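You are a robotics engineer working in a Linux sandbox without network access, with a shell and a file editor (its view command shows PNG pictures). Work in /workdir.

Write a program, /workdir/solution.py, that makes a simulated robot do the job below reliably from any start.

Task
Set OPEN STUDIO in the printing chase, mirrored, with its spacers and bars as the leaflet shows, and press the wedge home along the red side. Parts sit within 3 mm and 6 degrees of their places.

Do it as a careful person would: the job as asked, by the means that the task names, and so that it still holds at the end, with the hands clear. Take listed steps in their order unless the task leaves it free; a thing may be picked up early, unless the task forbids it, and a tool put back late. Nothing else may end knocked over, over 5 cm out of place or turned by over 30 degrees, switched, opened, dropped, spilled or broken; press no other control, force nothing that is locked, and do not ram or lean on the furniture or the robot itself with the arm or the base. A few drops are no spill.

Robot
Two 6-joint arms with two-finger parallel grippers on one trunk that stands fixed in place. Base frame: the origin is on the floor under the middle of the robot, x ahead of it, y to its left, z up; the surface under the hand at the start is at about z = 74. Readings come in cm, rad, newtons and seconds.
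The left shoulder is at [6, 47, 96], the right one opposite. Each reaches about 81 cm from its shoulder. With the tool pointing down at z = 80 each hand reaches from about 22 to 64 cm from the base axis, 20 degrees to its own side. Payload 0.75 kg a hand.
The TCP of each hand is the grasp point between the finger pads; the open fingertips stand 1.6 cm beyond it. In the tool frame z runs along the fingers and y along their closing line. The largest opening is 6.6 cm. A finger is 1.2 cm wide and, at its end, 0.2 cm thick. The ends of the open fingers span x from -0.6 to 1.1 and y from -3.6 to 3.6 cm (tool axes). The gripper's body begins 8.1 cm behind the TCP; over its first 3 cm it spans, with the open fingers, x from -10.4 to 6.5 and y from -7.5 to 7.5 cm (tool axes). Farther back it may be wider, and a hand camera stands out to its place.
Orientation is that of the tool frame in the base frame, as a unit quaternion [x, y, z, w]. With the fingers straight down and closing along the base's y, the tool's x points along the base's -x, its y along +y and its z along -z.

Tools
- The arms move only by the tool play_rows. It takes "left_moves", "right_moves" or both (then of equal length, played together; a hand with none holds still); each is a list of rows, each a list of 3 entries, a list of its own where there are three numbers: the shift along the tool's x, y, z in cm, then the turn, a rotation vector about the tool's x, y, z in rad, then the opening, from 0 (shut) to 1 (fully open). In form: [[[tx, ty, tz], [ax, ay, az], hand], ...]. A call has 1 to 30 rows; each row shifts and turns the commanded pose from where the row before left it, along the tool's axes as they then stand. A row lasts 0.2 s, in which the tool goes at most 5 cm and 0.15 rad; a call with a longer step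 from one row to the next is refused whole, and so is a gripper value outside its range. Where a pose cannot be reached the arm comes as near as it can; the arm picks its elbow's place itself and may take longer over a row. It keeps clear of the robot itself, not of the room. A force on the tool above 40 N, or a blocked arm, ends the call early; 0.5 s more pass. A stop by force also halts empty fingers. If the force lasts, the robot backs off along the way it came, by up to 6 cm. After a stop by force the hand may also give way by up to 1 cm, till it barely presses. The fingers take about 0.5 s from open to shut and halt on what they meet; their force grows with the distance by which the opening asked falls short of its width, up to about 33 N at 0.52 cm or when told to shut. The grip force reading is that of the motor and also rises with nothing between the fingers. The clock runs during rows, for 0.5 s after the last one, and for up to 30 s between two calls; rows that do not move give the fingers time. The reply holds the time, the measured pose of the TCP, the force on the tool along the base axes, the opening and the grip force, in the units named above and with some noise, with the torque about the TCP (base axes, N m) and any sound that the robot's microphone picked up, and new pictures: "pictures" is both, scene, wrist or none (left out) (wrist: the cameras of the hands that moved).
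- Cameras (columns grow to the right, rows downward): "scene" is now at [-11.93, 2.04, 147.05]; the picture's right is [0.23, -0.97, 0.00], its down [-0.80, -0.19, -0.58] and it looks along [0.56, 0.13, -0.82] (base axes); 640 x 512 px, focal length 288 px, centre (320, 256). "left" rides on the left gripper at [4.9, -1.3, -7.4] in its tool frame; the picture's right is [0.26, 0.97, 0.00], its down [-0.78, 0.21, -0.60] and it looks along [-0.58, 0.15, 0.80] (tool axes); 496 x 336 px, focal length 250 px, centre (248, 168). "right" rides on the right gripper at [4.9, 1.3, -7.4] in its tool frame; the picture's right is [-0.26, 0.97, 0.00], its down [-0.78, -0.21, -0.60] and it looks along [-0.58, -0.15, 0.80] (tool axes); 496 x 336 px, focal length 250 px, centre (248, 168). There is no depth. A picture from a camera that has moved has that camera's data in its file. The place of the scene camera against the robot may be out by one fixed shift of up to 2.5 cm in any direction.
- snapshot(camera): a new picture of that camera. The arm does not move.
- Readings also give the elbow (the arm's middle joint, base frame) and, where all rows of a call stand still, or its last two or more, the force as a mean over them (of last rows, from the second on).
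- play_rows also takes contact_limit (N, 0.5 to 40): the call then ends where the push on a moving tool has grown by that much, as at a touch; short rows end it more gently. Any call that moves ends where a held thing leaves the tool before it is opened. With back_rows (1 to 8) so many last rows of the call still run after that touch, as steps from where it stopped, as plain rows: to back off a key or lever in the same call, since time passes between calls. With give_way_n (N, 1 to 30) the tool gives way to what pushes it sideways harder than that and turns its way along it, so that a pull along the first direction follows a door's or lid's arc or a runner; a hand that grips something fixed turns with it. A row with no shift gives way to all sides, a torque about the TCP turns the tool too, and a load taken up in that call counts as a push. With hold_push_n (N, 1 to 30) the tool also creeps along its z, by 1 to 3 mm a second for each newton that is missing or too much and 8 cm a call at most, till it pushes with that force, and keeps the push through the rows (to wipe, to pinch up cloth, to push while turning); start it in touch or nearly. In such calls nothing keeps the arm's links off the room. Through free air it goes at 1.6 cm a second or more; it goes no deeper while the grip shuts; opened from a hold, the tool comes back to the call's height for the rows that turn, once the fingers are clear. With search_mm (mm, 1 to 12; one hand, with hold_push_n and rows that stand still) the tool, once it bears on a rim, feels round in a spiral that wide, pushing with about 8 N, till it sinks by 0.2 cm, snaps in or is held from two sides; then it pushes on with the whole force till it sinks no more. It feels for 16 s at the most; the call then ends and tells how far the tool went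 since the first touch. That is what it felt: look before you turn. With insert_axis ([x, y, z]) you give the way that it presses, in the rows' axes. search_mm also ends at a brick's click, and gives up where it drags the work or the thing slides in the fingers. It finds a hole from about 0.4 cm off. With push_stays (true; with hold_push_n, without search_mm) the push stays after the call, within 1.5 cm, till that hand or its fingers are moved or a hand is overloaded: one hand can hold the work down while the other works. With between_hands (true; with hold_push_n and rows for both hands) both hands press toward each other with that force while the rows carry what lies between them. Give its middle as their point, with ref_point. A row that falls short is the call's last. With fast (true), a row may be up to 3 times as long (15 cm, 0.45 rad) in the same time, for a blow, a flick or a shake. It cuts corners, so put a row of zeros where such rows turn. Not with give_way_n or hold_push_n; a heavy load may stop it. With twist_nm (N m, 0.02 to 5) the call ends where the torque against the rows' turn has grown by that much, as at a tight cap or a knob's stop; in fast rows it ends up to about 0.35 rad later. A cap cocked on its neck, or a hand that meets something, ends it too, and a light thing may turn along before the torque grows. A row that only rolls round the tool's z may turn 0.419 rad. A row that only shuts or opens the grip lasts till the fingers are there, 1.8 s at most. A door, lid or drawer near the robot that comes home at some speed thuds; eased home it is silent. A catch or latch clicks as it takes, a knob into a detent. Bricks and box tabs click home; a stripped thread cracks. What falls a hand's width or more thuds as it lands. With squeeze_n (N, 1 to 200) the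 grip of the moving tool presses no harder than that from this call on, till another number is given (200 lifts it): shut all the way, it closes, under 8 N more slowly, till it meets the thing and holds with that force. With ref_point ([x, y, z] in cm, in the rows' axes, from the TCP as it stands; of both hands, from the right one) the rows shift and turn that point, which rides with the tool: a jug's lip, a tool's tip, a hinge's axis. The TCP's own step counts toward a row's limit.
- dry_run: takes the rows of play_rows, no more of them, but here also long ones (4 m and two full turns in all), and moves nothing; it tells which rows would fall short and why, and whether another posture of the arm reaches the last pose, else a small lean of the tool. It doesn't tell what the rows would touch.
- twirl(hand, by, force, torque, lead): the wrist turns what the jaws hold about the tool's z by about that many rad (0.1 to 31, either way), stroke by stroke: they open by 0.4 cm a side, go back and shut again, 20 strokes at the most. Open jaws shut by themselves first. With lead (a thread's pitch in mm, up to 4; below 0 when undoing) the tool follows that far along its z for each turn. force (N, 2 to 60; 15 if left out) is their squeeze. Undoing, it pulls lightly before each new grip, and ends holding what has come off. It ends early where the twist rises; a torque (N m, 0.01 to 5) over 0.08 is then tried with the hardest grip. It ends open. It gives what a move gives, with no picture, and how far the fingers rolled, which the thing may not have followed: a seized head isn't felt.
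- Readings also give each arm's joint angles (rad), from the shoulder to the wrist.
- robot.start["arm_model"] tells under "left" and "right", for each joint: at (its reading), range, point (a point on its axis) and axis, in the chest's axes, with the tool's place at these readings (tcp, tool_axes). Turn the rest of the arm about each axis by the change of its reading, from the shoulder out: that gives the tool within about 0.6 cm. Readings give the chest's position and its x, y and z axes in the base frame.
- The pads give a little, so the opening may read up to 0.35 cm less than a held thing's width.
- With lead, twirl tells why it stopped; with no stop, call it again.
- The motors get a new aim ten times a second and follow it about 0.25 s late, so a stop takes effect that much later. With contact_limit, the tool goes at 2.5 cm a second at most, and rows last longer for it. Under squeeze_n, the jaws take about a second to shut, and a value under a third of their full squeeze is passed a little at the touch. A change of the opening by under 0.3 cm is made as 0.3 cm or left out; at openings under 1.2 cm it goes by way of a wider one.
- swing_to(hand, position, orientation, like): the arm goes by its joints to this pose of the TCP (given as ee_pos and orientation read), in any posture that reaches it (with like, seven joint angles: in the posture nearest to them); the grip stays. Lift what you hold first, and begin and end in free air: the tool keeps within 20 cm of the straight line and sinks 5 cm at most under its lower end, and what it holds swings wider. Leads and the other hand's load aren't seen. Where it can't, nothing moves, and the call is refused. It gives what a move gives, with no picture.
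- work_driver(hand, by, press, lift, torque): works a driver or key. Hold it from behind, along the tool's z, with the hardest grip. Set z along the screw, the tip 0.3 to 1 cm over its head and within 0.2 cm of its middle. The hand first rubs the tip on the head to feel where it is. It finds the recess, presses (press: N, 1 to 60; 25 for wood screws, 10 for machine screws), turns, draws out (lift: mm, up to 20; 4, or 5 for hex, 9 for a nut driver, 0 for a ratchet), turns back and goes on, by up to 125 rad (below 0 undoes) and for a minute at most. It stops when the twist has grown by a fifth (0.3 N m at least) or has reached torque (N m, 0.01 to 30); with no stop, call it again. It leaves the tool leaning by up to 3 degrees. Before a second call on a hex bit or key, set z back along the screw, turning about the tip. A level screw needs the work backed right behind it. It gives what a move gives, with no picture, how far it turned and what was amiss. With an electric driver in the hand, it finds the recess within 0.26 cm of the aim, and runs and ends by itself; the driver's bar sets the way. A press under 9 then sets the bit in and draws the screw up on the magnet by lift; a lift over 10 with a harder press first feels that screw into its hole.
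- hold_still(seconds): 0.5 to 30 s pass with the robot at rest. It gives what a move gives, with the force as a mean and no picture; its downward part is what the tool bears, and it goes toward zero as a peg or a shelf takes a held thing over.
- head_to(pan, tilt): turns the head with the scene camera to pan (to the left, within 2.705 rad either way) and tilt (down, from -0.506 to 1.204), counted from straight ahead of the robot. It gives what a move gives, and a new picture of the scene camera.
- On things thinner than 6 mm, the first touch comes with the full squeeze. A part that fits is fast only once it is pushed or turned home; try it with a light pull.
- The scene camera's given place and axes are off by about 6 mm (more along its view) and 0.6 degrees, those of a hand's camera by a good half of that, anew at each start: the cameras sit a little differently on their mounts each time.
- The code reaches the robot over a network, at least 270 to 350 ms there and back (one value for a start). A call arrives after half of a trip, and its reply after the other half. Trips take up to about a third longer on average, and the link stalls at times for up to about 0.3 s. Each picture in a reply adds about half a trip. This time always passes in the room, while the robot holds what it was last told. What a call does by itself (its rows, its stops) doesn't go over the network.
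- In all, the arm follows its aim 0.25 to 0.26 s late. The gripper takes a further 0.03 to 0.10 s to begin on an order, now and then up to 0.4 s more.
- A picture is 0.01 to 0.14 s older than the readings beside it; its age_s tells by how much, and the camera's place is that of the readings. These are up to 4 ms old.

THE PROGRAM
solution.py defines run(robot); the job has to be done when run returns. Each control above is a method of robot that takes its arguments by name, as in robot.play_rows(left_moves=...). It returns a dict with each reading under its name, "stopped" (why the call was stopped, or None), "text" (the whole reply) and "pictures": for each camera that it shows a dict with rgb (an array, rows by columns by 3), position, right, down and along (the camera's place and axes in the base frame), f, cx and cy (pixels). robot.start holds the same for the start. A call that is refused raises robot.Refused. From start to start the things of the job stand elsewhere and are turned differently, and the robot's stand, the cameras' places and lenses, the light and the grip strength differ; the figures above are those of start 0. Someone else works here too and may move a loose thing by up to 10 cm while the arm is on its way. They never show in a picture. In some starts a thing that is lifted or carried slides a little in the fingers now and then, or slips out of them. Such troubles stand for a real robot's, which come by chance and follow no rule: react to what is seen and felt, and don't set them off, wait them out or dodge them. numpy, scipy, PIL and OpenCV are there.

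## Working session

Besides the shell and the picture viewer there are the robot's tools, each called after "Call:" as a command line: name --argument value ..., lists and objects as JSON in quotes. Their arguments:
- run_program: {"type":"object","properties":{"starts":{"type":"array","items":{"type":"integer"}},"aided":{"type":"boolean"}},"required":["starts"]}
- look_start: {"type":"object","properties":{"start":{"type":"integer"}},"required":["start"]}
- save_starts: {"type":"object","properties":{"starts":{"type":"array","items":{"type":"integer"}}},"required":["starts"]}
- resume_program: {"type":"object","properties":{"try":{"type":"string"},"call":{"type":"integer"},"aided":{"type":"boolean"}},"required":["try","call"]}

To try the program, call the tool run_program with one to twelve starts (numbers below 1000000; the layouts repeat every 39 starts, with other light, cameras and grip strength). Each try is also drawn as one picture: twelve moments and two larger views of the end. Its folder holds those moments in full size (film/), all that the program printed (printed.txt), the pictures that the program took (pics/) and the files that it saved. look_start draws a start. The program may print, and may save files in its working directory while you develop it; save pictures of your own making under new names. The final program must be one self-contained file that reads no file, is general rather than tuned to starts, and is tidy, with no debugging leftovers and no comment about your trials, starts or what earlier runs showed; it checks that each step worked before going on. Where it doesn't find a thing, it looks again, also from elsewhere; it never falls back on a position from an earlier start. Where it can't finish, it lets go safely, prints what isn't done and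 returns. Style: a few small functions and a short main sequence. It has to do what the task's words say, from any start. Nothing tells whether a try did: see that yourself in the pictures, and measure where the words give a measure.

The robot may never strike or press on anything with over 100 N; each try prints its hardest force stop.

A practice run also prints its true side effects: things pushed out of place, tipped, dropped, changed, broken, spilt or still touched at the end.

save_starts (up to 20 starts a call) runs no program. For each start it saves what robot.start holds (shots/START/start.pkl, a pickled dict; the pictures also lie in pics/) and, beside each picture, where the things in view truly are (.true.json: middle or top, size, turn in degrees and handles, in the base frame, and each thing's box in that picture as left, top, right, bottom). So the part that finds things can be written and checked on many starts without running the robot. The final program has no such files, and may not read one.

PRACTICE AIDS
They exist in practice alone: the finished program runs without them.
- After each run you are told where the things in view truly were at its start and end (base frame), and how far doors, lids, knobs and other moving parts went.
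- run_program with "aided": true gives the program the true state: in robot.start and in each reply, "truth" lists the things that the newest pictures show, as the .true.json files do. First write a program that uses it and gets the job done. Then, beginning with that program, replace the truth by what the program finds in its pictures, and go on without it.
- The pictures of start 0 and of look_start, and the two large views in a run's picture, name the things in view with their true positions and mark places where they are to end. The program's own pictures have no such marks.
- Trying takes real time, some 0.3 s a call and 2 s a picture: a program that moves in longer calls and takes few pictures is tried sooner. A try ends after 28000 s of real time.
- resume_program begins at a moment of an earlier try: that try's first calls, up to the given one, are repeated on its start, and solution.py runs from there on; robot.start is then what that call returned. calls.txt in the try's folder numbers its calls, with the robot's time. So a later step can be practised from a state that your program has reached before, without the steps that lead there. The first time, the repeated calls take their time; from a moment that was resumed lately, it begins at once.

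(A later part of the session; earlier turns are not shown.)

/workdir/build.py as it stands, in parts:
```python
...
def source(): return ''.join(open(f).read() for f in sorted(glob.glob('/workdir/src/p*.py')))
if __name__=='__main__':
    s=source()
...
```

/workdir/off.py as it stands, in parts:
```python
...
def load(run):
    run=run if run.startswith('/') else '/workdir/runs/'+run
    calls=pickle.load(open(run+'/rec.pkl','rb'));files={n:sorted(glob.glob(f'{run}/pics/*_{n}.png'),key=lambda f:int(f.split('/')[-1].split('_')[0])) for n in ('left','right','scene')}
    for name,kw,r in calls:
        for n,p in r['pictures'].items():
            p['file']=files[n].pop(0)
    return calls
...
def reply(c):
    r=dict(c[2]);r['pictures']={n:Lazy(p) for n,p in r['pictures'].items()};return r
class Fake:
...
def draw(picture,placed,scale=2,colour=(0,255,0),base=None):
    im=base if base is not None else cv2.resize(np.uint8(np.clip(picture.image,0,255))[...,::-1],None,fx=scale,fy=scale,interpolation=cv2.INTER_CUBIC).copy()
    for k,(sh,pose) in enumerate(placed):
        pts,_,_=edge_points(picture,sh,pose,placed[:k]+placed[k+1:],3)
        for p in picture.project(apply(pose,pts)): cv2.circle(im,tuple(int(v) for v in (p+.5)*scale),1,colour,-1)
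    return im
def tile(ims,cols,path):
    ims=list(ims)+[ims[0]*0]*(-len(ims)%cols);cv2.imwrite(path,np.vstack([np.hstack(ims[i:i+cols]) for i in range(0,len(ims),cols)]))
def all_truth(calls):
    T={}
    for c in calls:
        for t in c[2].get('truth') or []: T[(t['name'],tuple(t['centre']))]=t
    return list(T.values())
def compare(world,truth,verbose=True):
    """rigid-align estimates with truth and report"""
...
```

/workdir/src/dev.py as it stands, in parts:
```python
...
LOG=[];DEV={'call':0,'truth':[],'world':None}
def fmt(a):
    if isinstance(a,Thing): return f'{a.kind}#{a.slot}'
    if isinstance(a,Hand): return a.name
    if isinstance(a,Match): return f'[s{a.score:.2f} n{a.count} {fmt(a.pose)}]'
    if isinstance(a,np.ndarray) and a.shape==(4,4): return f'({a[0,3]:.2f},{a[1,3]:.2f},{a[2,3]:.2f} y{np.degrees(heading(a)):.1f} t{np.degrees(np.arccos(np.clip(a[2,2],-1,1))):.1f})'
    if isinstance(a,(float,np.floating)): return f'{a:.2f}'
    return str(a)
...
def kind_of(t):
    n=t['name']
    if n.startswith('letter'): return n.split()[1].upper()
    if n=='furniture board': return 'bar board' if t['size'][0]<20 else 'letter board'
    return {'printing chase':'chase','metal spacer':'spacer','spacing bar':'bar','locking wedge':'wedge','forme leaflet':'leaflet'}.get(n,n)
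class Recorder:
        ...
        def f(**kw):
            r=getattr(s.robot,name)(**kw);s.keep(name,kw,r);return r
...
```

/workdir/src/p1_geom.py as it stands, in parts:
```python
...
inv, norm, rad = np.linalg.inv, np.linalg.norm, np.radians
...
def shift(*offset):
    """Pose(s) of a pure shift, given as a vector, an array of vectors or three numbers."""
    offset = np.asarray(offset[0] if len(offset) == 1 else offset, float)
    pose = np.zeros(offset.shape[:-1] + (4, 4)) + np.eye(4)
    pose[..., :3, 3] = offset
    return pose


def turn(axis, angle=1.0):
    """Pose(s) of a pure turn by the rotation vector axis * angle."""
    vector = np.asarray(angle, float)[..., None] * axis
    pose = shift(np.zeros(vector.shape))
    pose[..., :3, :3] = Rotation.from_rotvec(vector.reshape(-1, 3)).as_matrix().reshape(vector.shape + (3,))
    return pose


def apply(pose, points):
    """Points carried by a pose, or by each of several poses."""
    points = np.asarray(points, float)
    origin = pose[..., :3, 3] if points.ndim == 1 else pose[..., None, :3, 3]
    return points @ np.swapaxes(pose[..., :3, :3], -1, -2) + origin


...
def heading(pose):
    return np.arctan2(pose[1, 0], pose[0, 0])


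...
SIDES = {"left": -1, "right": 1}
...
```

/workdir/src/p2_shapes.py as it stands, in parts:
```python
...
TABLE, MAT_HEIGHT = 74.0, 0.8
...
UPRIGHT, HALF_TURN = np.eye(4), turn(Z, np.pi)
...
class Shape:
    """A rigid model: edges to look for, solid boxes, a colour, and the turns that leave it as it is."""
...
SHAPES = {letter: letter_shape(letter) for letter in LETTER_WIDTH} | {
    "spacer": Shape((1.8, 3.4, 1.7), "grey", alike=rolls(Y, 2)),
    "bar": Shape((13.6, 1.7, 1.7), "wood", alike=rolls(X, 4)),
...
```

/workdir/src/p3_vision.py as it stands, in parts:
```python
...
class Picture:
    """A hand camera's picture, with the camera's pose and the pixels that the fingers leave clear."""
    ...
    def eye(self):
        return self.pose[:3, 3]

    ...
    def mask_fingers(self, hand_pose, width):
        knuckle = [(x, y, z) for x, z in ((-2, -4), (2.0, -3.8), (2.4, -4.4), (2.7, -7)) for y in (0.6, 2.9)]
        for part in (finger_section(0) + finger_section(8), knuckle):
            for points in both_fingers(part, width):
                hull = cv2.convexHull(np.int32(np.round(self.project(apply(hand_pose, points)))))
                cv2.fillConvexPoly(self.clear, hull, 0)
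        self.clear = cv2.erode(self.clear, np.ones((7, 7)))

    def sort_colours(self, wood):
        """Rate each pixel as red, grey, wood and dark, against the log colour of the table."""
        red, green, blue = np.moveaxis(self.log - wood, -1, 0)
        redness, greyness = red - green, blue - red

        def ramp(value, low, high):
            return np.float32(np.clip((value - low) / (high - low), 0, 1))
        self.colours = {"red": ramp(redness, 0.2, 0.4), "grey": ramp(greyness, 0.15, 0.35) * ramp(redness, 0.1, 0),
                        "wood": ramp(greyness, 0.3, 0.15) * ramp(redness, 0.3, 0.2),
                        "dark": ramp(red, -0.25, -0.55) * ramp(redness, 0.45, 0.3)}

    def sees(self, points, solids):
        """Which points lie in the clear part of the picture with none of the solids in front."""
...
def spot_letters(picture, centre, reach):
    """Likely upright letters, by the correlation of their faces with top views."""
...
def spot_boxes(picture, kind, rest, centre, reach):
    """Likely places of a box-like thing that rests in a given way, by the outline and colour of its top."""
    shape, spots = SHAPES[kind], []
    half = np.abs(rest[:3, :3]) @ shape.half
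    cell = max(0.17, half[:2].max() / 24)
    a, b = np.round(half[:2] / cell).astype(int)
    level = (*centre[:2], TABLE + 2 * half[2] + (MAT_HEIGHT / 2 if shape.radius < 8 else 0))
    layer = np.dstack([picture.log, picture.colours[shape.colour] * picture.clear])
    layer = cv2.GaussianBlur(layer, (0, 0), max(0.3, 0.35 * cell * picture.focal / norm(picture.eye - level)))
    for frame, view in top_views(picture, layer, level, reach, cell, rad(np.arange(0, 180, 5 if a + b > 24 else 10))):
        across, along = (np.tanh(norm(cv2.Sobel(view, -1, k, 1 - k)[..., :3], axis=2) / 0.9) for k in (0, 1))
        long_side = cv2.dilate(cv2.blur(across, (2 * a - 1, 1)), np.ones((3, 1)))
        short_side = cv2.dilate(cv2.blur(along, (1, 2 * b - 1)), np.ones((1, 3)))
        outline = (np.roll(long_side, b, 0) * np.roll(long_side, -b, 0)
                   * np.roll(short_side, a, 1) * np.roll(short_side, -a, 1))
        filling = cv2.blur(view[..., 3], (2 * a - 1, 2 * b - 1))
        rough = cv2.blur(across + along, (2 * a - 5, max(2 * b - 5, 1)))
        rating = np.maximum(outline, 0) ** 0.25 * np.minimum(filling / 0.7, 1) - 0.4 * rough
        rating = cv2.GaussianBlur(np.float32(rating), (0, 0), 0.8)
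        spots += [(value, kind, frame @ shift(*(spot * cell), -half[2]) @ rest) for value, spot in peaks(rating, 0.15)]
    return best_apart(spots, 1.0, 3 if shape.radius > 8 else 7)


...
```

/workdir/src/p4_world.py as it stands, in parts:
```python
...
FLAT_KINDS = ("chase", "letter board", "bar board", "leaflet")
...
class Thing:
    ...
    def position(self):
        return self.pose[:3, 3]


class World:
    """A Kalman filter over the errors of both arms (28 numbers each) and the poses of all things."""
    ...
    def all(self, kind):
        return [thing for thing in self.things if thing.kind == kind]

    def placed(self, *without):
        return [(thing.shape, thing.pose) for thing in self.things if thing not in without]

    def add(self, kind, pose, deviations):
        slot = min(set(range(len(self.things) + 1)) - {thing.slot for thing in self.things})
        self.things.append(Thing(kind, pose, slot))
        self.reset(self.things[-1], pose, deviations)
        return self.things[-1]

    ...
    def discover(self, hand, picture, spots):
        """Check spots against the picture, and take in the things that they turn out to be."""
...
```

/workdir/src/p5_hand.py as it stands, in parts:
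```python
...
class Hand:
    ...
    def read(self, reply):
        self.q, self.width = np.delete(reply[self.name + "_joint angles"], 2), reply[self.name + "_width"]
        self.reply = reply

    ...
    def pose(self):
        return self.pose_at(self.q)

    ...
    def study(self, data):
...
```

View /workdir/v/a.png

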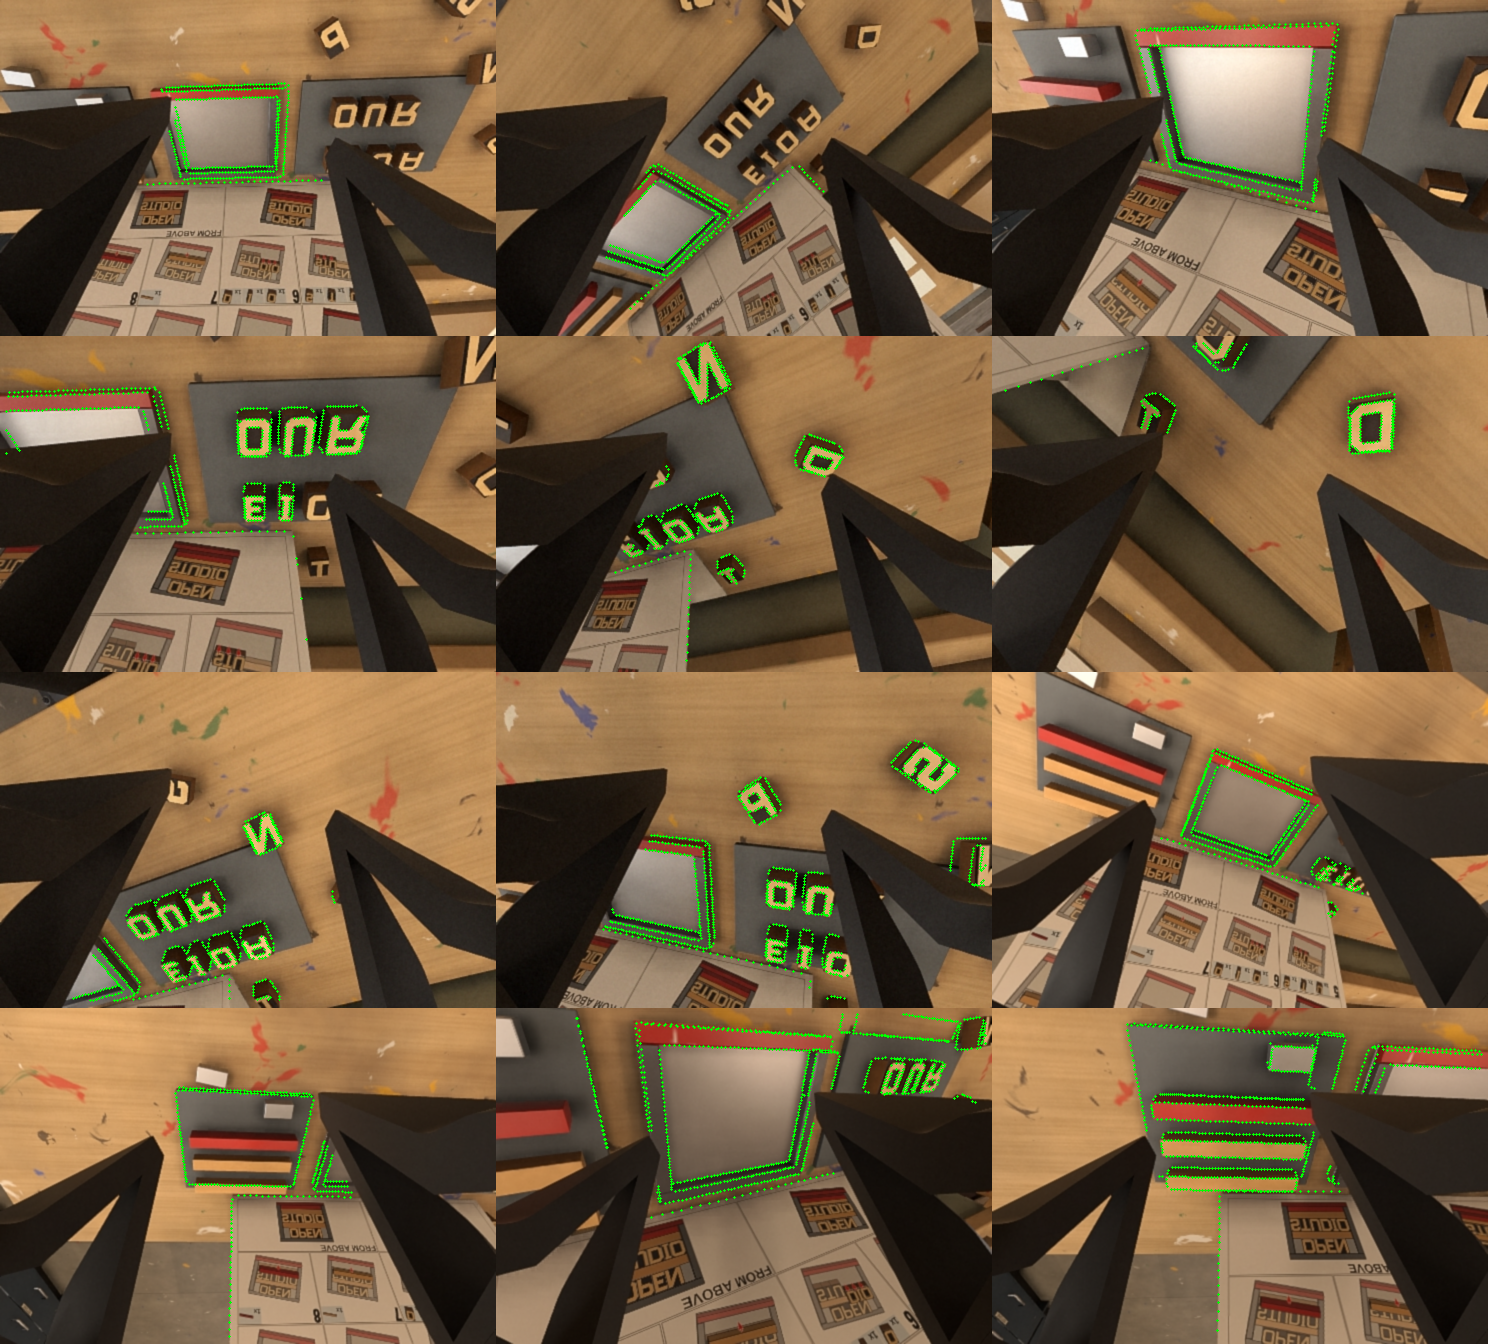

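```bash
cd /workdir; cat > an22.py <<'EOF'
from off import *
calls=load('012_start0');world=World();robot=Fake(calls);h=Hand(robot,world,'left');ims=[]
for w in (6.6,3.4,0):
    p=Picture(robot.start['pictures']['left'],h.mount);p.mask_fingers(np.eye(4),w);print(w,p.clear.mean());ims.append(np.uint8(p.clear*255)[::2,::2])
tile(ims,3,'v/a.png')
EOF
python3 an22.py; grep -E "found (spacer|bar|wedge|letter|chase)" o1.txt | awk '$NF>0.5' | head -40
```

```text
6.6 0.64140505
3.4 0.5560736
0 0.48843727
   3 found chase [s0.71 n254 (52.06,4.91,74.70 y-93.2 t0.8)] 0.71
   3 found chase [s0.61 n264 (52.20,5.15,75.28 y-93.6 t1.6)] 0.61
  23 found bar board [s0.91 n139 (51.89,-16.31,74.38 y89.8 t4.1)] 0.70
  25 found wedge [s0.74 n107 (45.95,4.84,73.78 y90.6 t170.2)] 0.63
  25 found bar [s0.72 n80 (43.82,18.71,76.64 y90.4 t3.4)] 0.72
  25 found spacer [s0.92 n42 (47.72,8.26,78.31 y91.1 t21.6)] 0.79
  25 found spacer [s0.68 n55 (51.45,-8.70,76.86 y-166.0 t93.0)] 0.68
  25 found spacer [s0.76 n50 (52.37,-11.28,77.03 y0.2 t28.1)] 0.62
  27 found wedge [s1.00 n153 (50.09,-16.39,76.92 y90.0 t2.2)] 1.00
  27 found wedge [s0.96 n136 (50.09,-14.98,76.94 y87.1 t6.8)] 0.96
  27 found wedge [s0.78 n88 (51.10,-19.61,75.63 y89.6 t20.5)] 0.78
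  27 found wedge [s0.68 n167 (50.03,-20.63,77.02 y89.7 t2.2)] 0.68
  27 found wedge [s0.72 n66 (45.50,2.31,74.60 y92.6 t4.5)] 0.59
  27 found wedge [s0.79 n66 (45.57,1.35,75.70 y89.2 t13.7)] 0.58
  27 found bar [s1.00 n111 (54.13,-16.36,76.54 y90.4 t2.7)] 1.00
  27 found bar [s0.98 n99 (58.35,-16.40,76.54 y90.5 t2.6)] 0.98
  27 found bar [s0.97 n61 (58.48,-16.29,74.14 y90.2 t15.3)] 0.97
  27 found spacer [s0.97 n41 (46.05,-12.07,75.89 y1.0 t6.9)] 0.97
  27 found spacer [s0.83 n33 (45.69,-10.19,78.76 y66.9 t70.2)] 0.83
  27 found spacer [s0.87 n23 (47.39,-4.14,75.53 y118.3 t66.8)] 0.68
```

View /workdir/v/a.png

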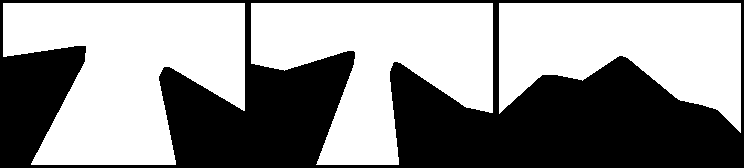

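Call:
run_program --starts '[2,4,7,9,16,22,25,35]' --aided true

```text
start 2: the program ran to its end; ended at 86 s after 30 calls; force stops 0; side effects: none; picture: runs/013_start2/film.png
truly, at the start (base frame, cm): printing chase middle [52.2, 4.0, 74.8], turned -90.0 degrees; metal spacer middle [46.2, -11.7, 75.6], turned 0.0 degrees; letter o block middle [55.9, 27.0, 76.0], turned -90.0 degrees; letter p block middle [37.0, 15.8, 75.2], turned 28.0 degrees; letter e block middle [66.2, 31.1, 75.2], turned 36.0 degrees; letter n block middle [35.1, 39.7, 75.2], turned -86.0 degrees; metal spacer middle [40.3, -22.6, 74.8], turned 0.0 degrees; spacing bar middle [58.4, -15.7, 75.6], turned -90.0 degrees; letter s block middle [32.9, 23.1, 75.2], turned -141.0 degrees; letter t block middle [55.9, 16.8, 76.0], turned -90.0 degrees; letter u block middle [48.5, 24.2, 76.0], turned -90.0 degrees; letter d block middle [54.9, 41.7, 75.2], turned 147.0 degrees; letter i block middle [61.3, 31.2, 75.6], turned -102.0 degrees; letter o block middle [50.5, 19.7, 76.0], turned 171.0 degrees; spacing bar middle [54.1, -25.5, 75.5], turned 89.0 degrees; locking wedge middle [50.3, -15.7, 76.1], turned -90.0 degrees
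truly, at the end (base frame, cm): printing chase middle [52.2, 4.0, 74.8], turned -90.0 degrees; metal spacer middle [46.2, -11.7, 75.6], turned 0.0 degrees; letter o block middle [55.9, 27.0, 76.0], turned -90.0 degrees; letter p block middle [37.0, 15.8, 75.2], turned 28.0 degrees; letter e block middle [66.2, 31.1, 75.2], turned 36.0 degrees; letter n block middle [35.1, 39.7, 75.2], turned -86.0 degrees; metal spacer middle [40.3, -22.6, 74.8], turned 0.0 degrees; spacing bar middle [58.4, -15.7, 75.6], turned -90.0 degrees; letter s block middle [32.9, 23.1, 75.2], turned -141.0 degrees; letter t block middle [55.9, 16.8, 76.0], turned -90.0 degrees; letter u block middle [48.5, 24.2, 76.0], turned -90.0 degrees; letter d block middle [54.9, 41.7, 75.2], turned 147.0 degrees; letter i block middle [61.3, 31.2, 75.6], turned -102.0 degrees; letter o block middle [50.5, 19.7, 76.0], turned 171.0 degrees; spacing bar middle [54.1, -25.5, 75.5], turned 89.0 degrees; locking wedge middle [50.3, -15.7, 76.1], turned -90.0 degrees
calls 31 pics 15 real 46s cpu 1s clock 85

start 4: the program ran to its end; ended at 84 s after 31 calls; force stops 0; side effects: none; picture: runs/013_start4/film.png
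truly, at the start (base frame, cm): printing chase middle [52.2, 4.1, 74.8], turned -88.0 degrees; metal spacer middle [46.2, -11.7, 75.6], turned 0.0 degrees; letter o block middle [55.9, 27.0, 76.0], turned -90.0 degrees; letter p block middle [39.2, 18.0, 75.2], turned -73.0 degrees; letter e block middle [65.9, 30.3, 75.2], turned 17.0 degrees; letter n block middle [34.2, 36.9, 75.2], turned -30.0 degrees; metal spacer middle [43.9, -20.6, 75.4], turned -149.0 degrees; spacing bar middle [58.4, -15.7, 75.6], turned -90.0 degrees; letter s block middle [48.5, 31.7, 76.0], turned -90.0 degrees; letter t block middle [55.9, 16.9, 76.0], turned -90.0 degrees; letter u block middle [45.3, 22.3, 76.0], turned 37.0 degrees; letter d block middle [55.1, 36.7, 76.0], turned 159.0 degrees; letter i block middle [50.5, 17.3, 76.0], turned 174.0 degrees; letter o block middle [43.6, 28.6, 75.6], turned -90.0 degrees; spacing bar middle [54.3, -15.7, 75.6], turned -90.0 degrees; locking wedge middle [50.0, -19.7, 75.5], turned 88.0 degrees
truly, at the end (base frame, cm): printing chase middle [52.2, 4.1, 74.8], turned -88.0 degrees; metal spacer middle [46.2, -11.7, 75.6], turned 0.0 degrees; letter o block middle [55.9, 27.0, 76.0], turned -90.0 degrees; letter p block middle [39.2, 18.0, 75.2], turned -73.0 degrees; letter e block middle [65.9, 30.3, 75.2], turned 17.0 degrees; letter n block middle [34.2, 36.9, 75.2], turned -30.0 degrees; metal spacer middle [43.9, -20.6, 75.4], turned -149.0 degrees; spacing bar middle [58.4, -15.7, 75.6], turned -90.0 degrees; letter s block middle [48.5, 31.7, 76.0], turned -90.0 degrees; letter t block middle [55.9, 16.9, 76.0], turned -90.0 degrees; letter u block middle [45.3, 22.3, 76.0], turned 37.0 degrees; letter d block middle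 [55.1, 36.7, 76.0], turned 159.0 degrees; letter i block middle [50.5, 17.3, 76.0], turned 174.0 degrees; letter o block middle [43.6, 28.6, 75.6], turned -90.0 degrees; spacing bar middle [54.3, -15.7, 75.6], turned -90.0 degrees; locking wedge middle [50.0, -19.7, 75.5], turned 88.0 degrees
calls 32 pics 15 real 45s cpu 1s clock 83

start 7: the program ran to its end; ended at 84 s after 31 calls; force stops 0; side effects: none; picture: runs/013_start7/film.png
truly, at the start (base frame, cm): printing chase middle [52.3, 10.0, 74.8], turned -88.0 degrees; metal spacer middle [46.2, -6.7, 75.6], turned 0.0 degrees; letter o block middle [65.8, 35.5, 75.2], turned 5.0 degrees; letter p block middle [38.1, 14.5, 75.2], turned -47.0 degrees; letter e block middle [55.9, 25.5, 76.0], turned -90.0 degrees; letter n block middle [44.4, 45.9, 75.2], turned 53.0 degrees; metal spacer middle [46.6, -17.9, 75.6], turned -97.0 degrees; spacing bar middle [58.4, -10.7, 75.6], turned -90.0 degrees; letter s block middle [48.5, 36.7, 76.0], turned -90.0 degrees; letter t block middle [55.9, 21.9, 76.0], turned -90.0 degrees; letter u block middle [42.7, 28.3, 75.6], turned -120.0 degrees; letter d block middle [35.3, 39.1, 75.2], turned 120.0 degrees; letter i block middle [52.5, 29.5, 76.0], turned 179.0 degrees; letter o block middle [48.5, 25.5, 76.0], turned -90.0 degrees; spacing bar middle [60.2, -20.3, 74.8], turned 1.0 degrees; locking wedge middle [50.3, -10.7, 76.1], turned -90.0 degrees
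truly, at the end (base frame, cm): printing chase middle [52.3, 10.0, 74.8], turned -88.0 degrees; metal spacer middle [46.2, -6.7, 75.6], turned 0.0 degrees; letter o block middle [65.8, 35.5, 75.2], turned 5.0 degrees; letter p block middle [38.1, 14.5, 75.2], turned -47.0 degrees; letter e block middle [55.9, 25.5, 76.0], turned -90.0 degrees; letter n block middle [44.4, 45.9, 75.2], turned 53.0 degrees; metal spacer middle [46.6, -17.9, 75.6], turned -97.0 degrees; spacing bar middle [58.4, -10.7, 75.6], turned -90.0 degrees; letter s block middle [48.5, 36.7, 76.0], turned -90.0 degrees; letter t block middle [55.9, 21.9, 76.0], turned -90.0 degrees; letter u block middle [42.7, 28.3, 75.6], turned -120.0 degrees; letter d block middle [35.3, 39.1, 75.2], turned 120.0 degrees; letter i block middle [52.5, 29.5, 76.0], turned 179.0 degrees; letter o block middle [48.5, 25.5, 76.0], turned -90.0 degrees; spacing bar middle [60.2, -20.3, 74.8], turned 1.0 degrees; locking wedge middle [50.3, -10.7, 76.1], turned -90.0 degrees
calls 32 pics 15 real 44s cpu 1s clock 84

start 9: the program ran to its end; ended at 92 s after 31 calls; force stops 0; side effects: none; picture: runs/013_start9/film.png
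truly, at the start (base frame, cm): printing chase middle [57.2, 4.0, 74.8], turned -90.0 degrees; metal spacer middle [51.2, -11.7, 75.6], turned 0.0 degrees; letter o block middle [60.9, 27.0, 76.0], turned -90.0 degrees; letter p block middle [45.5, 14.7, 75.2], turned 101.0 degrees; letter e block middle [71.9, 31.3, 75.2], turned -29.0 degrees; letter n block middle [63.2, 38.8, 75.6], turned 5.0 degrees; metal spacer middle [47.6, -18.1, 74.9], turned 17.0 degrees; spacing bar middle [63.4, -15.7, 75.6], turned -90.0 degrees; letter s block middle [43.6, 26.2, 75.2], turned 15.0 degrees; letter t block middle [58.8, 17.5, 76.0], turned 75.0 degrees; letter u block middle [47.1, 20.7, 75.2], turned -176.0 degrees; letter d block middle [58.3, 40.2, 75.2], turned -179.0 degrees; letter i block middle [58.2, 22.4, 76.0], turned -153.0 degrees; letter o block middle [53.5, 20.5, 76.0], turned -90.0 degrees; spacing bar middle [59.3, -15.7, 75.6], turned -90.0 degrees; locking wedge middle [44.6, -18.5, 74.7], turned 87.0 degrees
truly, at the end (base frame, cm): printing chase middle [57.2, 4.0, 74.8], turned -90.0 degrees; metal spacer middle [51.2, -11.7, 75.6], turned 0.0 degrees; letter o block middle [60.9, 27.0, 76.0], turned -90.0 degrees; letter p block middle [45.5, 14.7, 75.2], turned 101.0 degrees; letter e block middle [71.9, 31.3, 75.2], turned -29.0 degrees; letter n block middle [63.2, 38.8, 75.6], turned 5.0 degrees; metal spacer middle [47.6, -18.1, 74.9], turned 17.0 degrees; spacing bar middle [63.4, -15.7, 75.6], turned -90.0 degrees; letter s block middle [43.6, 26.2, 75.2], turned 15.0 degrees; letter t block middle [58.8, 17.5, 76.0], turned 75.0 degrees; letter u block middle [47.1, 20.7, 75.2], turned -176.0 degrees; letter d block middle [58.3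, 40.2, 75.2], turned -179.0 degrees; letter i block middle [58.2, 22.4, 76.0], turned -153.0 degrees; letter o block middle [53.5, 20.5, 76.0], turned -90.0 degrees; spacing bar middle [59.3, -15.7, 75.6], turned -90.0 degrees; locking wedge middle [44.6, -18.5, 74.7], turned 87.0 degrees
calls 32 pics 15 real 48s cpu 1s clock 92

start 16: the program ran to its end; ended at 91 s after 30 calls; force stops 0; side effects: none; picture: runs/013_start16/film.png
truly, at the start (base frame, cm): printing chase middle [57.3, 7.7, 74.8], turned -91.0 degrees; metal spacer middle [47.3, -5.7, 74.9], turned 166.0 degrees; letter o block middle [60.9, 32.0, 76.0], turned -90.0 degrees; letter p block middle [43.2, 18.6, 75.2], turned 180.0 degrees; letter e block middle [60.9, 25.5, 76.0], turned -90.0 degrees; letter n block middle [50.0, 37.6, 76.0], turned 177.0 degrees; metal spacer middle [56.6, -14.4, 75.6], turned 150.0 degrees; spacing bar middle [63.4, -10.7, 75.6], turned -90.0 degrees; letter s block middle [41.5, 31.5, 75.2], turned 3.0 degrees; letter t block middle [58.1, 21.6, 76.0], turned 92.0 degrees; letter u block middle [47.7, 25.7, 75.5], turned 36.0 degrees; letter d block middle [42.6, 44.9, 75.2], turned 136.0 degrees; letter i block middle [70.6, 34.8, 75.2], turned 12.0 degrees; letter o block middle [53.5, 25.5, 76.0], turned -90.0 degrees; spacing bar middle [63.2, -21.7, 74.8], turned 174.0 degrees; locking wedge middle [44.5, -19.7, 74.7], turned -113.0 degrees
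truly, at the end (base frame, cm): printing chase middle [57.3, 7.7, 74.8], turned -91.0 degrees; metal spacer middle [47.3, -5.7, 74.9], turned 166.0 degrees; letter o block middle [60.9, 32.0, 76.0], turned -90.0 degrees; letter p block middle [43.2, 18.6, 75.2], turned 180.0 degrees; letter e block middle [60.9, 25.5, 76.0], turned -90.0 degrees; letter n block middle [50.0, 37.6, 76.0], turned 177.0 degrees; metal spacer middle [56.6, -14.4, 75.6], turned 150.0 degrees; spacing bar middle [63.4, -10.7, 75.6], turned -90.0 degrees; letter s block middle [41.5, 31.5, 75.2], turned 3.0 degrees; letter t block middle [58.1, 21.6, 76.0], turned 92.0 degrees; letter u block middle [47.7, 25.7, 75.5], turned 36.0 degrees; letter d block middle [42.6, 44.9, 75.2], turned 136.0 degrees; letter i block middle [70.6, 34.8, 75.2], turned 12.0 degrees; letter o block middle [53.5, 25.5, 76.0], turned -90.0 degrees; spacing bar middle [63.2, -21.7, 74.8], turned 174.0 degrees; locking wedge middle [44.5, -19.7, 74.7], turned -113.0 degrees
calls 31 pics 15 real 50s cpu 1s clock 91

start 22: the program ran to its end; ended at 85 s after 30 calls; force stops 0; side effects: none; picture: runs/013_start22/film.png
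truly, at the start (base frame, cm): printing chase middle [52.2, 4.0, 74.8], turned -90.0 degrees; metal spacer middle [46.1, -9.2, 75.6], turned -123.0 degrees; letter o block middle [55.9, 27.0, 76.0], turned -90.0 degrees; letter p block middle [36.1, 17.3, 75.2], turned -1.0 degrees; letter e block middle [65.8, 30.2, 75.2], turned -170.0 degrees; letter n block middle [46.5, 40.8, 75.2], turned -138.0 degrees; metal spacer middle [45.6, -25.5, 74.8], turned -79.0 degrees; spacing bar middle [58.4, -15.7, 75.6], turned -90.0 degrees; letter s block middle [37.2, 27.0, 75.2], turned 116.0 degrees; letter t block middle [55.9, 16.9, 76.0], turned -90.0 degrees; letter u block middle [48.5, 24.2, 76.0], turned -90.0 degrees; letter d block middle [40.4, 39.7, 75.2], turned -44.0 degrees; letter i block middle [61.9, 32.6, 74.6], turned -121.0 degrees; letter o block middle [42.2, 19.2, 75.2], turned 3.0 degrees; spacing bar middle [54.3, -15.7, 75.6], turned -90.0 degrees; locking wedge middle [50.3, -15.7, 76.1], turned -90.0 degrees
truly, at the end (base frame, cm): printing chase middle [52.2, 4.0, 74.8], turned -90.0 degrees; metal spacer middle [46.1, -9.2, 75.6], turned -123.0 degrees; letter o block middle [55.9, 27.0, 76.0], turned -90.0 degrees; letter p block middle [36.1, 17.3, 75.2], turned -1.0 degrees; letter e block middle [65.8, 30.2, 75.2], turned -170.0 degrees; letter n block middle [46.5, 40.8, 75.2], turned -138.0 degrees; metal spacer middle [45.6, -25.5, 74.8], turned -79.0 degrees; spacing bar middle [58.4, -15.7, 75.6], turned -90.0 degrees; letter s block middle [37.2, 27.0, 75.2], turned 116.0 degrees; letter t block middle [55.9, 16.9, 76.0], turned -90.0 degrees; letter u block middle [48.5, 24.2, 76.0], turned -90.0 degrees; letter d block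 middle [40.4, 39.7, 75.2], turned -44.0 degrees; letter i block middle [61.9, 32.6, 74.6], turned -121.0 degrees; letter o block middle [42.2, 19.2, 75.2], turned 3.0 degrees; spacing bar middle [54.3, -15.7, 75.6], turned -90.0 degrees; locking wedge middle [50.3, -15.7, 76.1], turned -90.0 degrees
calls 31 pics 15 real 46s cpu 1s clock 85

start 25: the program ran to its end; ended at 85 s after 31 calls; force stops 0; side effects: none; picture: runs/013_start25/film.png
truly, at the start (base frame, cm): printing chase middle [52.2, 4.0, 74.8], turned -90.0 degrees; metal spacer middle [45.5, -9.3, 75.6], turned -91.0 degrees; letter o block middle [56.8, 24.4, 76.0], turned 93.0 degrees; letter p block middle [37.5, 10.2, 75.2], turned -98.0 degrees; letter e block middle [55.9, 20.5, 76.0], turned -90.0 degrees; letter n block middle [46.8, 43.3, 75.2], turned 146.0 degrees; metal spacer middle [43.9, -25.1, 74.8], turned -113.0 degrees; spacing bar middle [56.3, -25.5, 74.8], turned -1.0 degrees; letter s block middle [33.1, 20.0, 75.2], turned 106.0 degrees; letter t block middle [55.9, 16.9, 76.0], turned -90.0 degrees; letter u block middle [48.5, 24.2, 76.0], turned -90.0 degrees; letter d block middle [48.3, 35.3, 76.0], turned -90.0 degrees; letter i block middle [67.1, 33.2, 75.2], turned 117.0 degrees; letter o block middle [42.4, 21.1, 75.2], turned -87.0 degrees; spacing bar middle [54.3, -15.7, 75.6], turned -90.0 degrees; locking wedge middle [50.3, -15.7, 76.1], turned -90.0 degrees
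truly, at the end (base frame, cm): printing chase middle [52.2, 4.0, 74.8], turned -90.0 degrees; metal spacer middle [45.5, -9.3, 75.6], turned -91.0 degrees; letter o block middle [56.8, 24.4, 76.0], turned 93.0 degrees; letter p block middle [37.5, 10.2, 75.2], turned -98.0 degrees; letter e block middle [55.9, 20.5, 76.0], turned -90.0 degrees; letter n block middle [46.8, 43.3, 75.2], turned 146.0 degrees; metal spacer middle [43.9, -25.1, 74.8], turned -113.0 degrees; spacing bar middle [56.3, -25.5, 74.8], turned -1.0 degrees; letter s block middle [33.1, 20.0, 75.2], turned 106.0 degrees; letter t block middle [55.9, 16.9, 76.0], turned -90.0 degrees; letter u block middle [48.5, 24.2, 76.0], turned -90.0 degrees; letter d block middle [48.3, 35.3, 76.0], turned -90.0 degrees; letter i block middle [67.1, 33.2, 75.2], turned 117.0 degrees; letter o block middle [42.4, 21.1, 75.2], turned -87.0 degrees; spacing bar middle [54.3, -15.7, 75.6], turned -90.0 degrees; locking wedge middle [50.3, -15.7, 76.1], turned -90.0 degrees
calls 32 pics 15 real 45s cpu 1s clock 85

start 35: the program ran to its end; ended at 84 s after 30 calls; force stops 0; side effects: none; picture: runs/013_start35/film.png
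truly, at the start (base frame, cm): printing chase middle [52.6, 4.9, 74.8], turned -91.0 degrees; metal spacer middle [46.1, -7.7, 75.6], turned -31.0 degrees; letter o block middle [65.8, 27.0, 75.2], turned 86.0 degrees; letter p block middle [36.9, 17.5, 75.2], turned 71.0 degrees; letter e block middle [55.9, 20.5, 76.0], turned -90.0 degrees; letter n block middle [42.8, 32.3, 75.6], turned 105.0 degrees; metal spacer middle [48.9, -25.4, 74.8], turned -87.0 degrees; spacing bar middle [58.4, -15.7, 75.6], turned -90.0 degrees; letter s block middle [48.5, 31.7, 76.0], turned -90.0 degrees; letter t block middle [55.9, 16.8, 76.0], turned -90.0 degrees; letter u block middle [42.9, 19.7, 75.6], turned 77.0 degrees; letter d block middle [55.6, 42.0, 75.2], turned -4.0 degrees; letter i block middle [66.6, 33.3, 75.2], turned -55.0 degrees; letter o block middle [48.5, 20.5, 76.0], turned -90.0 degrees; spacing bar middle [53.9, -12.5, 75.6], turned -84.0 degrees; locking wedge middle [39.8, -22.1, 74.7], turned 65.0 degrees
truly, at the end (base frame, cm): printing chase middle [52.6, 4.9, 74.8], turned -91.0 degrees; metal spacer middle [46.1, -7.7, 75.6], turned -31.0 degrees; letter o block middle [65.8, 27.0, 75.2], turned 86.0 degrees; letter p block middle [36.9, 17.5, 75.2], turned 71.0 degrees; letter e block middle [55.9, 20.5, 76.0], turned -90.0 degrees; letter n block middle [42.8, 32.3, 75.6], turned 105.0 degrees; metal spacer middle [48.9, -25.4, 74.8], turned -87.0 degrees; spacing bar middle [58.4, -15.7, 75.6], turned -90.0 degrees; letter s block middle [48.5, 31.7, 76.0], turned -90.0 degrees; letter t block middle [55.9, 16.8, 76.0], turned -90.0 degrees; letter u block middle [42.9, 19.7, 75.6], turned 77.0 degrees; letter d block middle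 [55.6, 42.0, 75.2], turned -4.0 degrees; letter i block middle [66.6, 33.3, 75.2], turned -55.0 degrees; letter o block middle [48.5, 20.5, 76.0], turned -90.0 degrees; spacing bar middle [53.9, -12.5, 75.6], turned -84.0 degrees; locking wedge middle [39.8, -22.1, 74.7], turned 65.0 degrees
calls 31 pics 15 real 44s cpu 1s clock 84
```

```bash
cd /workdir; python3 - <<'EOF'
import re
s=open('src/p3_vision.py').read()
s=s.replace('''        """Rate each pixel as red, grey, wood and dark, against the log colour of the table."""''','''        """Rate each pixel as red, grey, steel, wood and dark, against the log colour of the table."""''')
s=s.replace('''                        "dark": ramp(red, -0.25, -0.55) * ramp(redness, 0.45, 0.3)}
''','''                        "dark": ramp(red, -0.25, -0.55) * ramp(redness, 0.45, 0.3)}
        self.colours["steel"] = self.colours["grey"] * ramp(blue, 0.05, 0.3)
''')
s=s.replace('''    layer = np.dstack([picture.log, picture.colours[shape.colour] * picture.clear])
    layer = cv2.GaussianBlur(layer, (0, 0), max(0.3, 0.35 * cell * picture.focal / norm(picture.eye - level)))
''','''    layer = np.dstack([picture.log, picture.colours[shape.colour], picture.clear])
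    layer = cv2.GaussianBlur(layer, (0, 0), max(0.3, 0.35 * cell * picture.focal / norm(picture.eye - level)))
''')
s=s.replace('''        across, along = (np.tanh(norm(cv2.Sobel(view, -1, k, 1 - k)[..., :3], axis=2) / 0.9) for k in (0, 1))
''','''        clear = view[..., 4] > 0.9
        across, along = (np.where(clear, np.tanh(norm(cv2.Sobel(view[..., :3], -1, k, 1 - k), axis=2) / 0.9), 0.25)
                         for k in (0, 1))
''')
s=s.replace('''        filling = cv2.blur(view[..., 3], (2 * a - 1, 2 * b - 1))''','''        filling = cv2.blur(np.where(clear, view[..., 3], 0.3), (2 * a - 1, 2 * b - 1))''')
open('src/p3_vision.py','w').write(s)
s=open('src/p2_shapes.py').read()
s=s.replace('''Shape((1.8, 3.4, 1.7), "grey"''','''Shape((1.8, 3.4, 1.7), "steel"''')
open('src/p2_shapes.py','w').write(s)
EOF
cat > an21.py <<'EOF'
from off import *
import collections
FINDS=[]
def survey(run,show=False):
    LOG.clear();calls=load(run);world=World();robot=Fake(calls);hands={n:Hand(robot,world,n) for n in SIDES}
    for n,h in hands.items(): h.study(robot.start['pictures'][n])
    ims=[];truth=all_truth(calls)
    for k,c in enumerate(calls):
        if not c[2]['pictures'] or k==0: continue
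        DEV['call']=k
        r=reply(c);n=list(r['pictures'])[0];h=hands[n];h.read(r);p=h.study(r['pictures'][n])
        ray=p.pose[:3,:3]@(0,-.22,.975);d=(75-p.eye[2])/ray[2];centre=p.eye+ray*d
        for kind in FLAT_KINDS[:3]:
            if not world.all(kind) and kind!=('bar board' if n=='left' else 'letter board'): world.discover(h,p,spot_boxes(p,kind,UPRIGHT,centre,26))
            if world.all('chase') and not world.all('leaflet'):
                ch=world.all('chase')[0];world.add('leaflet',shift(*ch.position[:2],TABLE+14.8)@turn(Z,heading(ch.pose))@shift(0,15,0),[2.5,2.5,.01,.001,.001,.05])
        if d<30:
            if n=='left': world.discover(h,p,spot_letters(p,centre,16))
            else:
                for kind,rest in (('wedge',UPRIGHT),('wedge',turn(X,np.pi/2)),('bar',UPRIGHT),('spacer',UPRIGHT)):
                    world.discover(h,p,spot_boxes(p,kind,rest,centre,18))
        if show: ims.append(draw(p,world.placed(),1))
    if show: tile([ims[i] for i in show],3,'v/a.png')
    open('o1.txt','w').write('\n'.join(LOG))
    M,out,missing=compare(world,truth);print(run,fmt(M),'missing',missing,[k for k in FLAT_KINDS+('A','R') if not world.all(k)],'rms',np.sqrt(np.median([e**2 for _,e,_,_ in out],0)))
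    for th,e,dy,dt in out:
        if norm(e)>.5 or abs(dy)>4 or abs(dt)>5 or th.misses: print('   ',fmt(th),e,f'{dy:.1f} {dt:.1f}',th.flat,th.misses)
    for l in LOG:
        m=re.match(r' *\d+ found (.*) \[s(\S+) n(\d+) \((\S+),(\S+),(\S+) .*\] (\S+)',l)
        if m and float(m[7])>.55:
            P=apply(M,[float(m[i]) for i in (4,5,6)]);ok=any(kind_of(t)==m[1] and norm(P[:2]-t['centre'][:2])<1.6 for t in truth) or (m[1] in('A','R') and any(norm(P[:2]-apply(M,t.position)[:2])<1.5 for t in world.all(m[1])))
            FINDS.append((m[1] if len(m[1])>1 else 'letter',ok,float(m[7]),run,l))
import re
if __name__=='__main__':
    runs=sys.argv[1].split(',') if len(sys.argv)>1 else [r.split('/')[-1] for r in sorted(glob.glob('runs/01[23]_*'))]
    for r in runs: survey(r,eval(sys.argv[2]) if len(sys.argv)>2 else False)
    for k in sorted({f[0] for f in FINDS}):
        print(k,'true',np.percentile([f[2] for f in FINDS if f[0]==k and f[1]] or [0],[0,10,50]),'false',np.sort([f[2] for f in FINDS if f[0]==k and not f[1]])[::-1][:10])
    pickle.dump(FINDS,open('finds.pkl','wb'))
EOF
time python3 an21.py
```

```text
012_start0 (0.00,0.38,0.00 y0.6 t0.0) missing ['spacer'] [] rms [0.05 0.09 0.05]
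    bar#17 [ 0.12 -0.15 -0.03] 5.0 6.6 False 0
    bar#18 [ 0.48 -0.27 -0.33] 1.4 1.8 False 0
    spacer#19 [-0.21 -0.31  0.11] 32.5 -0.9 False 0
012_start1 (-0.25,-0.56,0.00 y-0.1 t0.0) missing ['spacer', 'D', 'O'] ['letter board', 'bar board'] rms [0.08 0.13 0.07]
    I#3 [-7.44 -3.98 -0.07] -0.2 2.3 False 0
    T#4 [-0.44 -0.87  0.34] 2.8 9.1 False 0
    O#8 [-0.09  8.76  0.13] 1.8 11.7 False 0
    S#12 [-0.07  0.07 -0.05] -0.5 5.3 False 0
    bar#13 [-0.02 28.1  -0.51] -80.9 30.4 False 0
    wedge#15 [ 0.22 21.15  0.37] 88.2 -72.5 False 0
    spacer#16 [-0.23 -0.23  0.31] 0.0 9.8 False 0
013_start16 (-0.42,0.59,0.00 y-0.6 t0.0) missing ['S', 'U', 'bar', 'bar board'] ['bar board', 'A'] rms [0.27 0.28 0.89]
    leaflet#1 [0.74 0.35 0.  ] -0.2 0.0 True 0
    T#3 [-10.25   4.8    1.38] 122.5 6.6 False 0
    R#4 [-0.08  0.28  1.12] -1.1 2.5 False 0
    E#5 [-0.13  0.05  0.91] -1.0 2.6 False 0
    O#6 [-0.17  0.25  1.19] -1.1 2.0 False 0
    O#7 [ 0.08 -0.03  0.68] -1.4 3.0 False 0
    N#8 [-0.05  0.39  1.37] -0.9 1.4 False 0
    I#9 [-0.46 -0.02  0.87] -3.0 1.8 False 0
    D#10 [0.08 0.52 1.35] -1.6 5.9 False 0
    P#11 [-0.24  0.22  1.13] -1.1 1.0 False 0
    bar#12 [ 0.48 -0.29  0.07] 0.2 0.0 True 0
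    bar#13 [-6.5   9.03 -1.33] 88.5 0.9 False 0
    spacer#14 [-0.29 -0.47  0.82] 0.1 2.0 False 0
    wedge#15 [-0.44 -0.28  0.8 ] -0.6 0.9 False 0
    spacer#16 [-0.24 -0.06  0.47] -37.7 -3.1 False 0
013_start2 (0.23,-1.61,0.00 y1.6 t0.0) missing ['spacer'] [] rms [0.06 0.04 0.07]
    wedge#16 [-5.93 17.73  2.08] 0.7 18.9 False 0
    bar#17 [-5.6  31.   -0.43] -79.6 20.8 False 0
    bar#18 [-1.51 -0.63  1.34] -9.7 1.6 False 0
    spacer#19 [-0.99 -1.35  0.76] 0.6 83.4 False 0
013_start22 (-1.36,1.32,0.00 y-2.5 t0.0) missing ['O', 'spacer', 'I'] [] rms [0.13 0.13 0.2 ]
    O#3 [0.08 0.89 1.29] -3.8 35.2 False 0
    D#4 [ 15.54 -12.63   0.73] -45.0 0.0 True 0
    wedge#14 [-1.29  0.59  1.27] -0.3 4.4 False 0
    spacer#15 [-0.24  0.06  1.13] 0.7 7.7 False 3
    bar#16 [-1.22  0.33  1.4 ] -0.4 2.2 False 0
    bar#17 [-1.11  0.39  1.39] -0.6 2.2 False 0
013_start25 (4.26,4.60,0.00 y-5.7 t0.0) missing ['bar', 'S'] [] rms [0.71 0.84 0.77]
    D#1 [0.13 0.18 1.3 ] -3.2 9.5 False 1
    T#2 [-13.98   1.41  -0.3 ] -173.4 18.4 False 1
    O#3 [-0.15 -0.42 -0.09] -5.5 8.7 False 0
    U#4 [-0.11  0.1   1.2 ] -3.5 10.8 False 0
    E#5 [-0.65 -0.35  0.41] -2.9 9.0 False 0
    N#7 [ 0.8  -1.4   0.84] -2.5 7.7 False 0
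    O#9 [-0.44  0.66  2.23] -3.2 8.4 False 0
    I#10 [ 1.72 -5.41  1.71] -4.5 8.8 False 0
    P#11 [-1.07  0.84  3.27] -2.9 8.6 False 0
    chase#12 [ 1.51 -1.09  0.01] -2.1 0.3 True 0
    wedge#14 [-3.96 19.7   0.77] -3.7 22.8 False 0
    bar#18 [-3.53  9.86  1.87] -86.7 34.1 False 0
    spacer#19 [ 0.71  1.31 -0.76] -48.9 76.0 False 0
013_start35 (-0.68,-0.16,0.00 y-2.3 t0.0) missing ['bar', 'T'] [] rms [0.05 0.04 0.05]
    bar#16 [ 0.56 -0.28 -0.59] 0.0 2.6 False 0
    wedge#17 [-0.03  0.01 -0.27] -0.1 -11.5 False 0
013_start4 (-0.71,-0.72,0.00 y-0.7 t0.0) missing ['spacer', 'O'] [] rms [0.33 1.2  0.19]
    chase#0 [ 0.03 -0.36 -0.02] -4.3 0.1 True 0
    leaflet#1 [-0.4  -2.13  0.  ] -2.2 0.0 True 0
    I#2 [-0.46 -1.08  0.2 ] -0.7 3.5 False 0
    S#3 [ 0.08 -1.18  0.21] -2.6 2.3 False 0
    T#4 [0.12 0.65 0.19] -3.5 8.4 False 0
    U#5 [-0.32 -1.02  0.21] -1.4 2.9 False 1
    R#6 [-0.05 -1.09  0.2 ] -2.2 1.3 False 0
    E#7 [ 0.28 -1.82 -0.06] -1.3 0.0 True 0
    O#8 [ 0.07 -1.52 -0.03] -1.8 1.5 False 0
    D#9 [ 0.33 -1.4   0.04] -1.3 0.7 False 0
    N#12 [ 0.46 -0.79  0.5 ] -1.7 13.8 False 0
    P#13 [-0.4  -0.85 -0.05] -2.3 0.0 True 0
    bar board#14 [ 0.75 22.96  0.04] -2.6 1.1 True 0
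    wedge#15 [-5.49 24.3   2.09] -1.4 -66.3 False 0
    bar#16 [-0.11  1.86 -0.14] -1.2 5.3 False 0
    bar#17 [ 0.56  2.42 -0.74] -5.9 0.2 True 0
    spacer#18 [-1.65  1.2  -0.54] -37.9 58.6 False 0
013_start7 (-0.70,0.31,0.00 y-0.6 t0.0) missing ['O', 'bar'] [] rms [0.07 0.09 0.05]
    D#9 [30.48 -3.45 -0.05] -114.9 0.0 True 0
    U#13 [-0.23  0.29  0.43] 3.1 -3.2 False 0
    wedge#15 [-0.23 -0.3   0.56] 0.9 2.4 False 0
    bar#16 [ 2.55  0.53 -2.12] -2.3 11.4 False 0
    spacer#17 [-0.35 -0.26  1.17] -67.3 87.6 False 0
013_start9 (1.57,1.96,0.00 y-0.8 t0.0) missing ['E', 'N', 'D'] ['letter board'] rms [0.45 0.43 0.41]
    chase#0 [-0.57  0.19  0.05] 1.4 0.5 True 0
    P#3 [-0.04  0.04  0.41] 0.3 1.7 False 1
    I#4 [-2.31 -0.11  0.5 ] 13.2 19.4 False 0
    T#5 [ 0.16  0.19 -0.34] 1.4 1.4 False 1
    O#7 [-0.19 -0.57 -0.71] 1.8 4.6 False 0
    S#9 [ 0.45  0.79 -1.11] 0.4 3.8 False 0
    bar#12 [ 0.26 -0.84  0.07] 1.9 0.0 True 0
    bar#13 [ 1.96 -1.27 -0.7 ] -1.1 21.0 False 0
    spacer#14 [ 0.63 -1.08 -0.19] 3.3 9.0 False 0
    spacer#15 [-0.55 -0.43  0.71] 2.5 -75.0 False 0
    wedge#16 [ 1.23 -0.43  1.56] -3.2 -8.3 False 0
bar true [0.67 0.84 0.98] false [1.   1.   1.   0.99 0.98 0.98 0.95 0.93 0.92 0.91]
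bar board true [0. 0. 0.] false [0.96 0.91 0.9  0.89 0.89 0.88 0.84 0.7  0.7  0.66]
chase true [0.69 0.71 0.81] false [0.92 0.92 0.89 0.89 0.76 0.72 0.71 0.7  0.69 0.69]
letter true [0.61 0.82 0.92] false [1.05 1.01 1.   0.99 0.97 0.95 0.95 0.94 0.85 0.85]
letter board true [0. 0. 0.] false [0.98 0.95 0.93 0.93 0.92 0.89 0.89 0.87 0.85 0.75]
spacer true [0.59 0.65 0.8 ] false [1.   0.88 0.76 0.69 0.67 0.67 0.66 0.65 0.64 0.63]
wedge true [0.58 0.66 0.77] false [1.   1.   1.   1.   1.   0.99 0.99 0.97 0.97 0.97]
real	1m36.587s
user	2m2.001s
sys	0m0.150s
```

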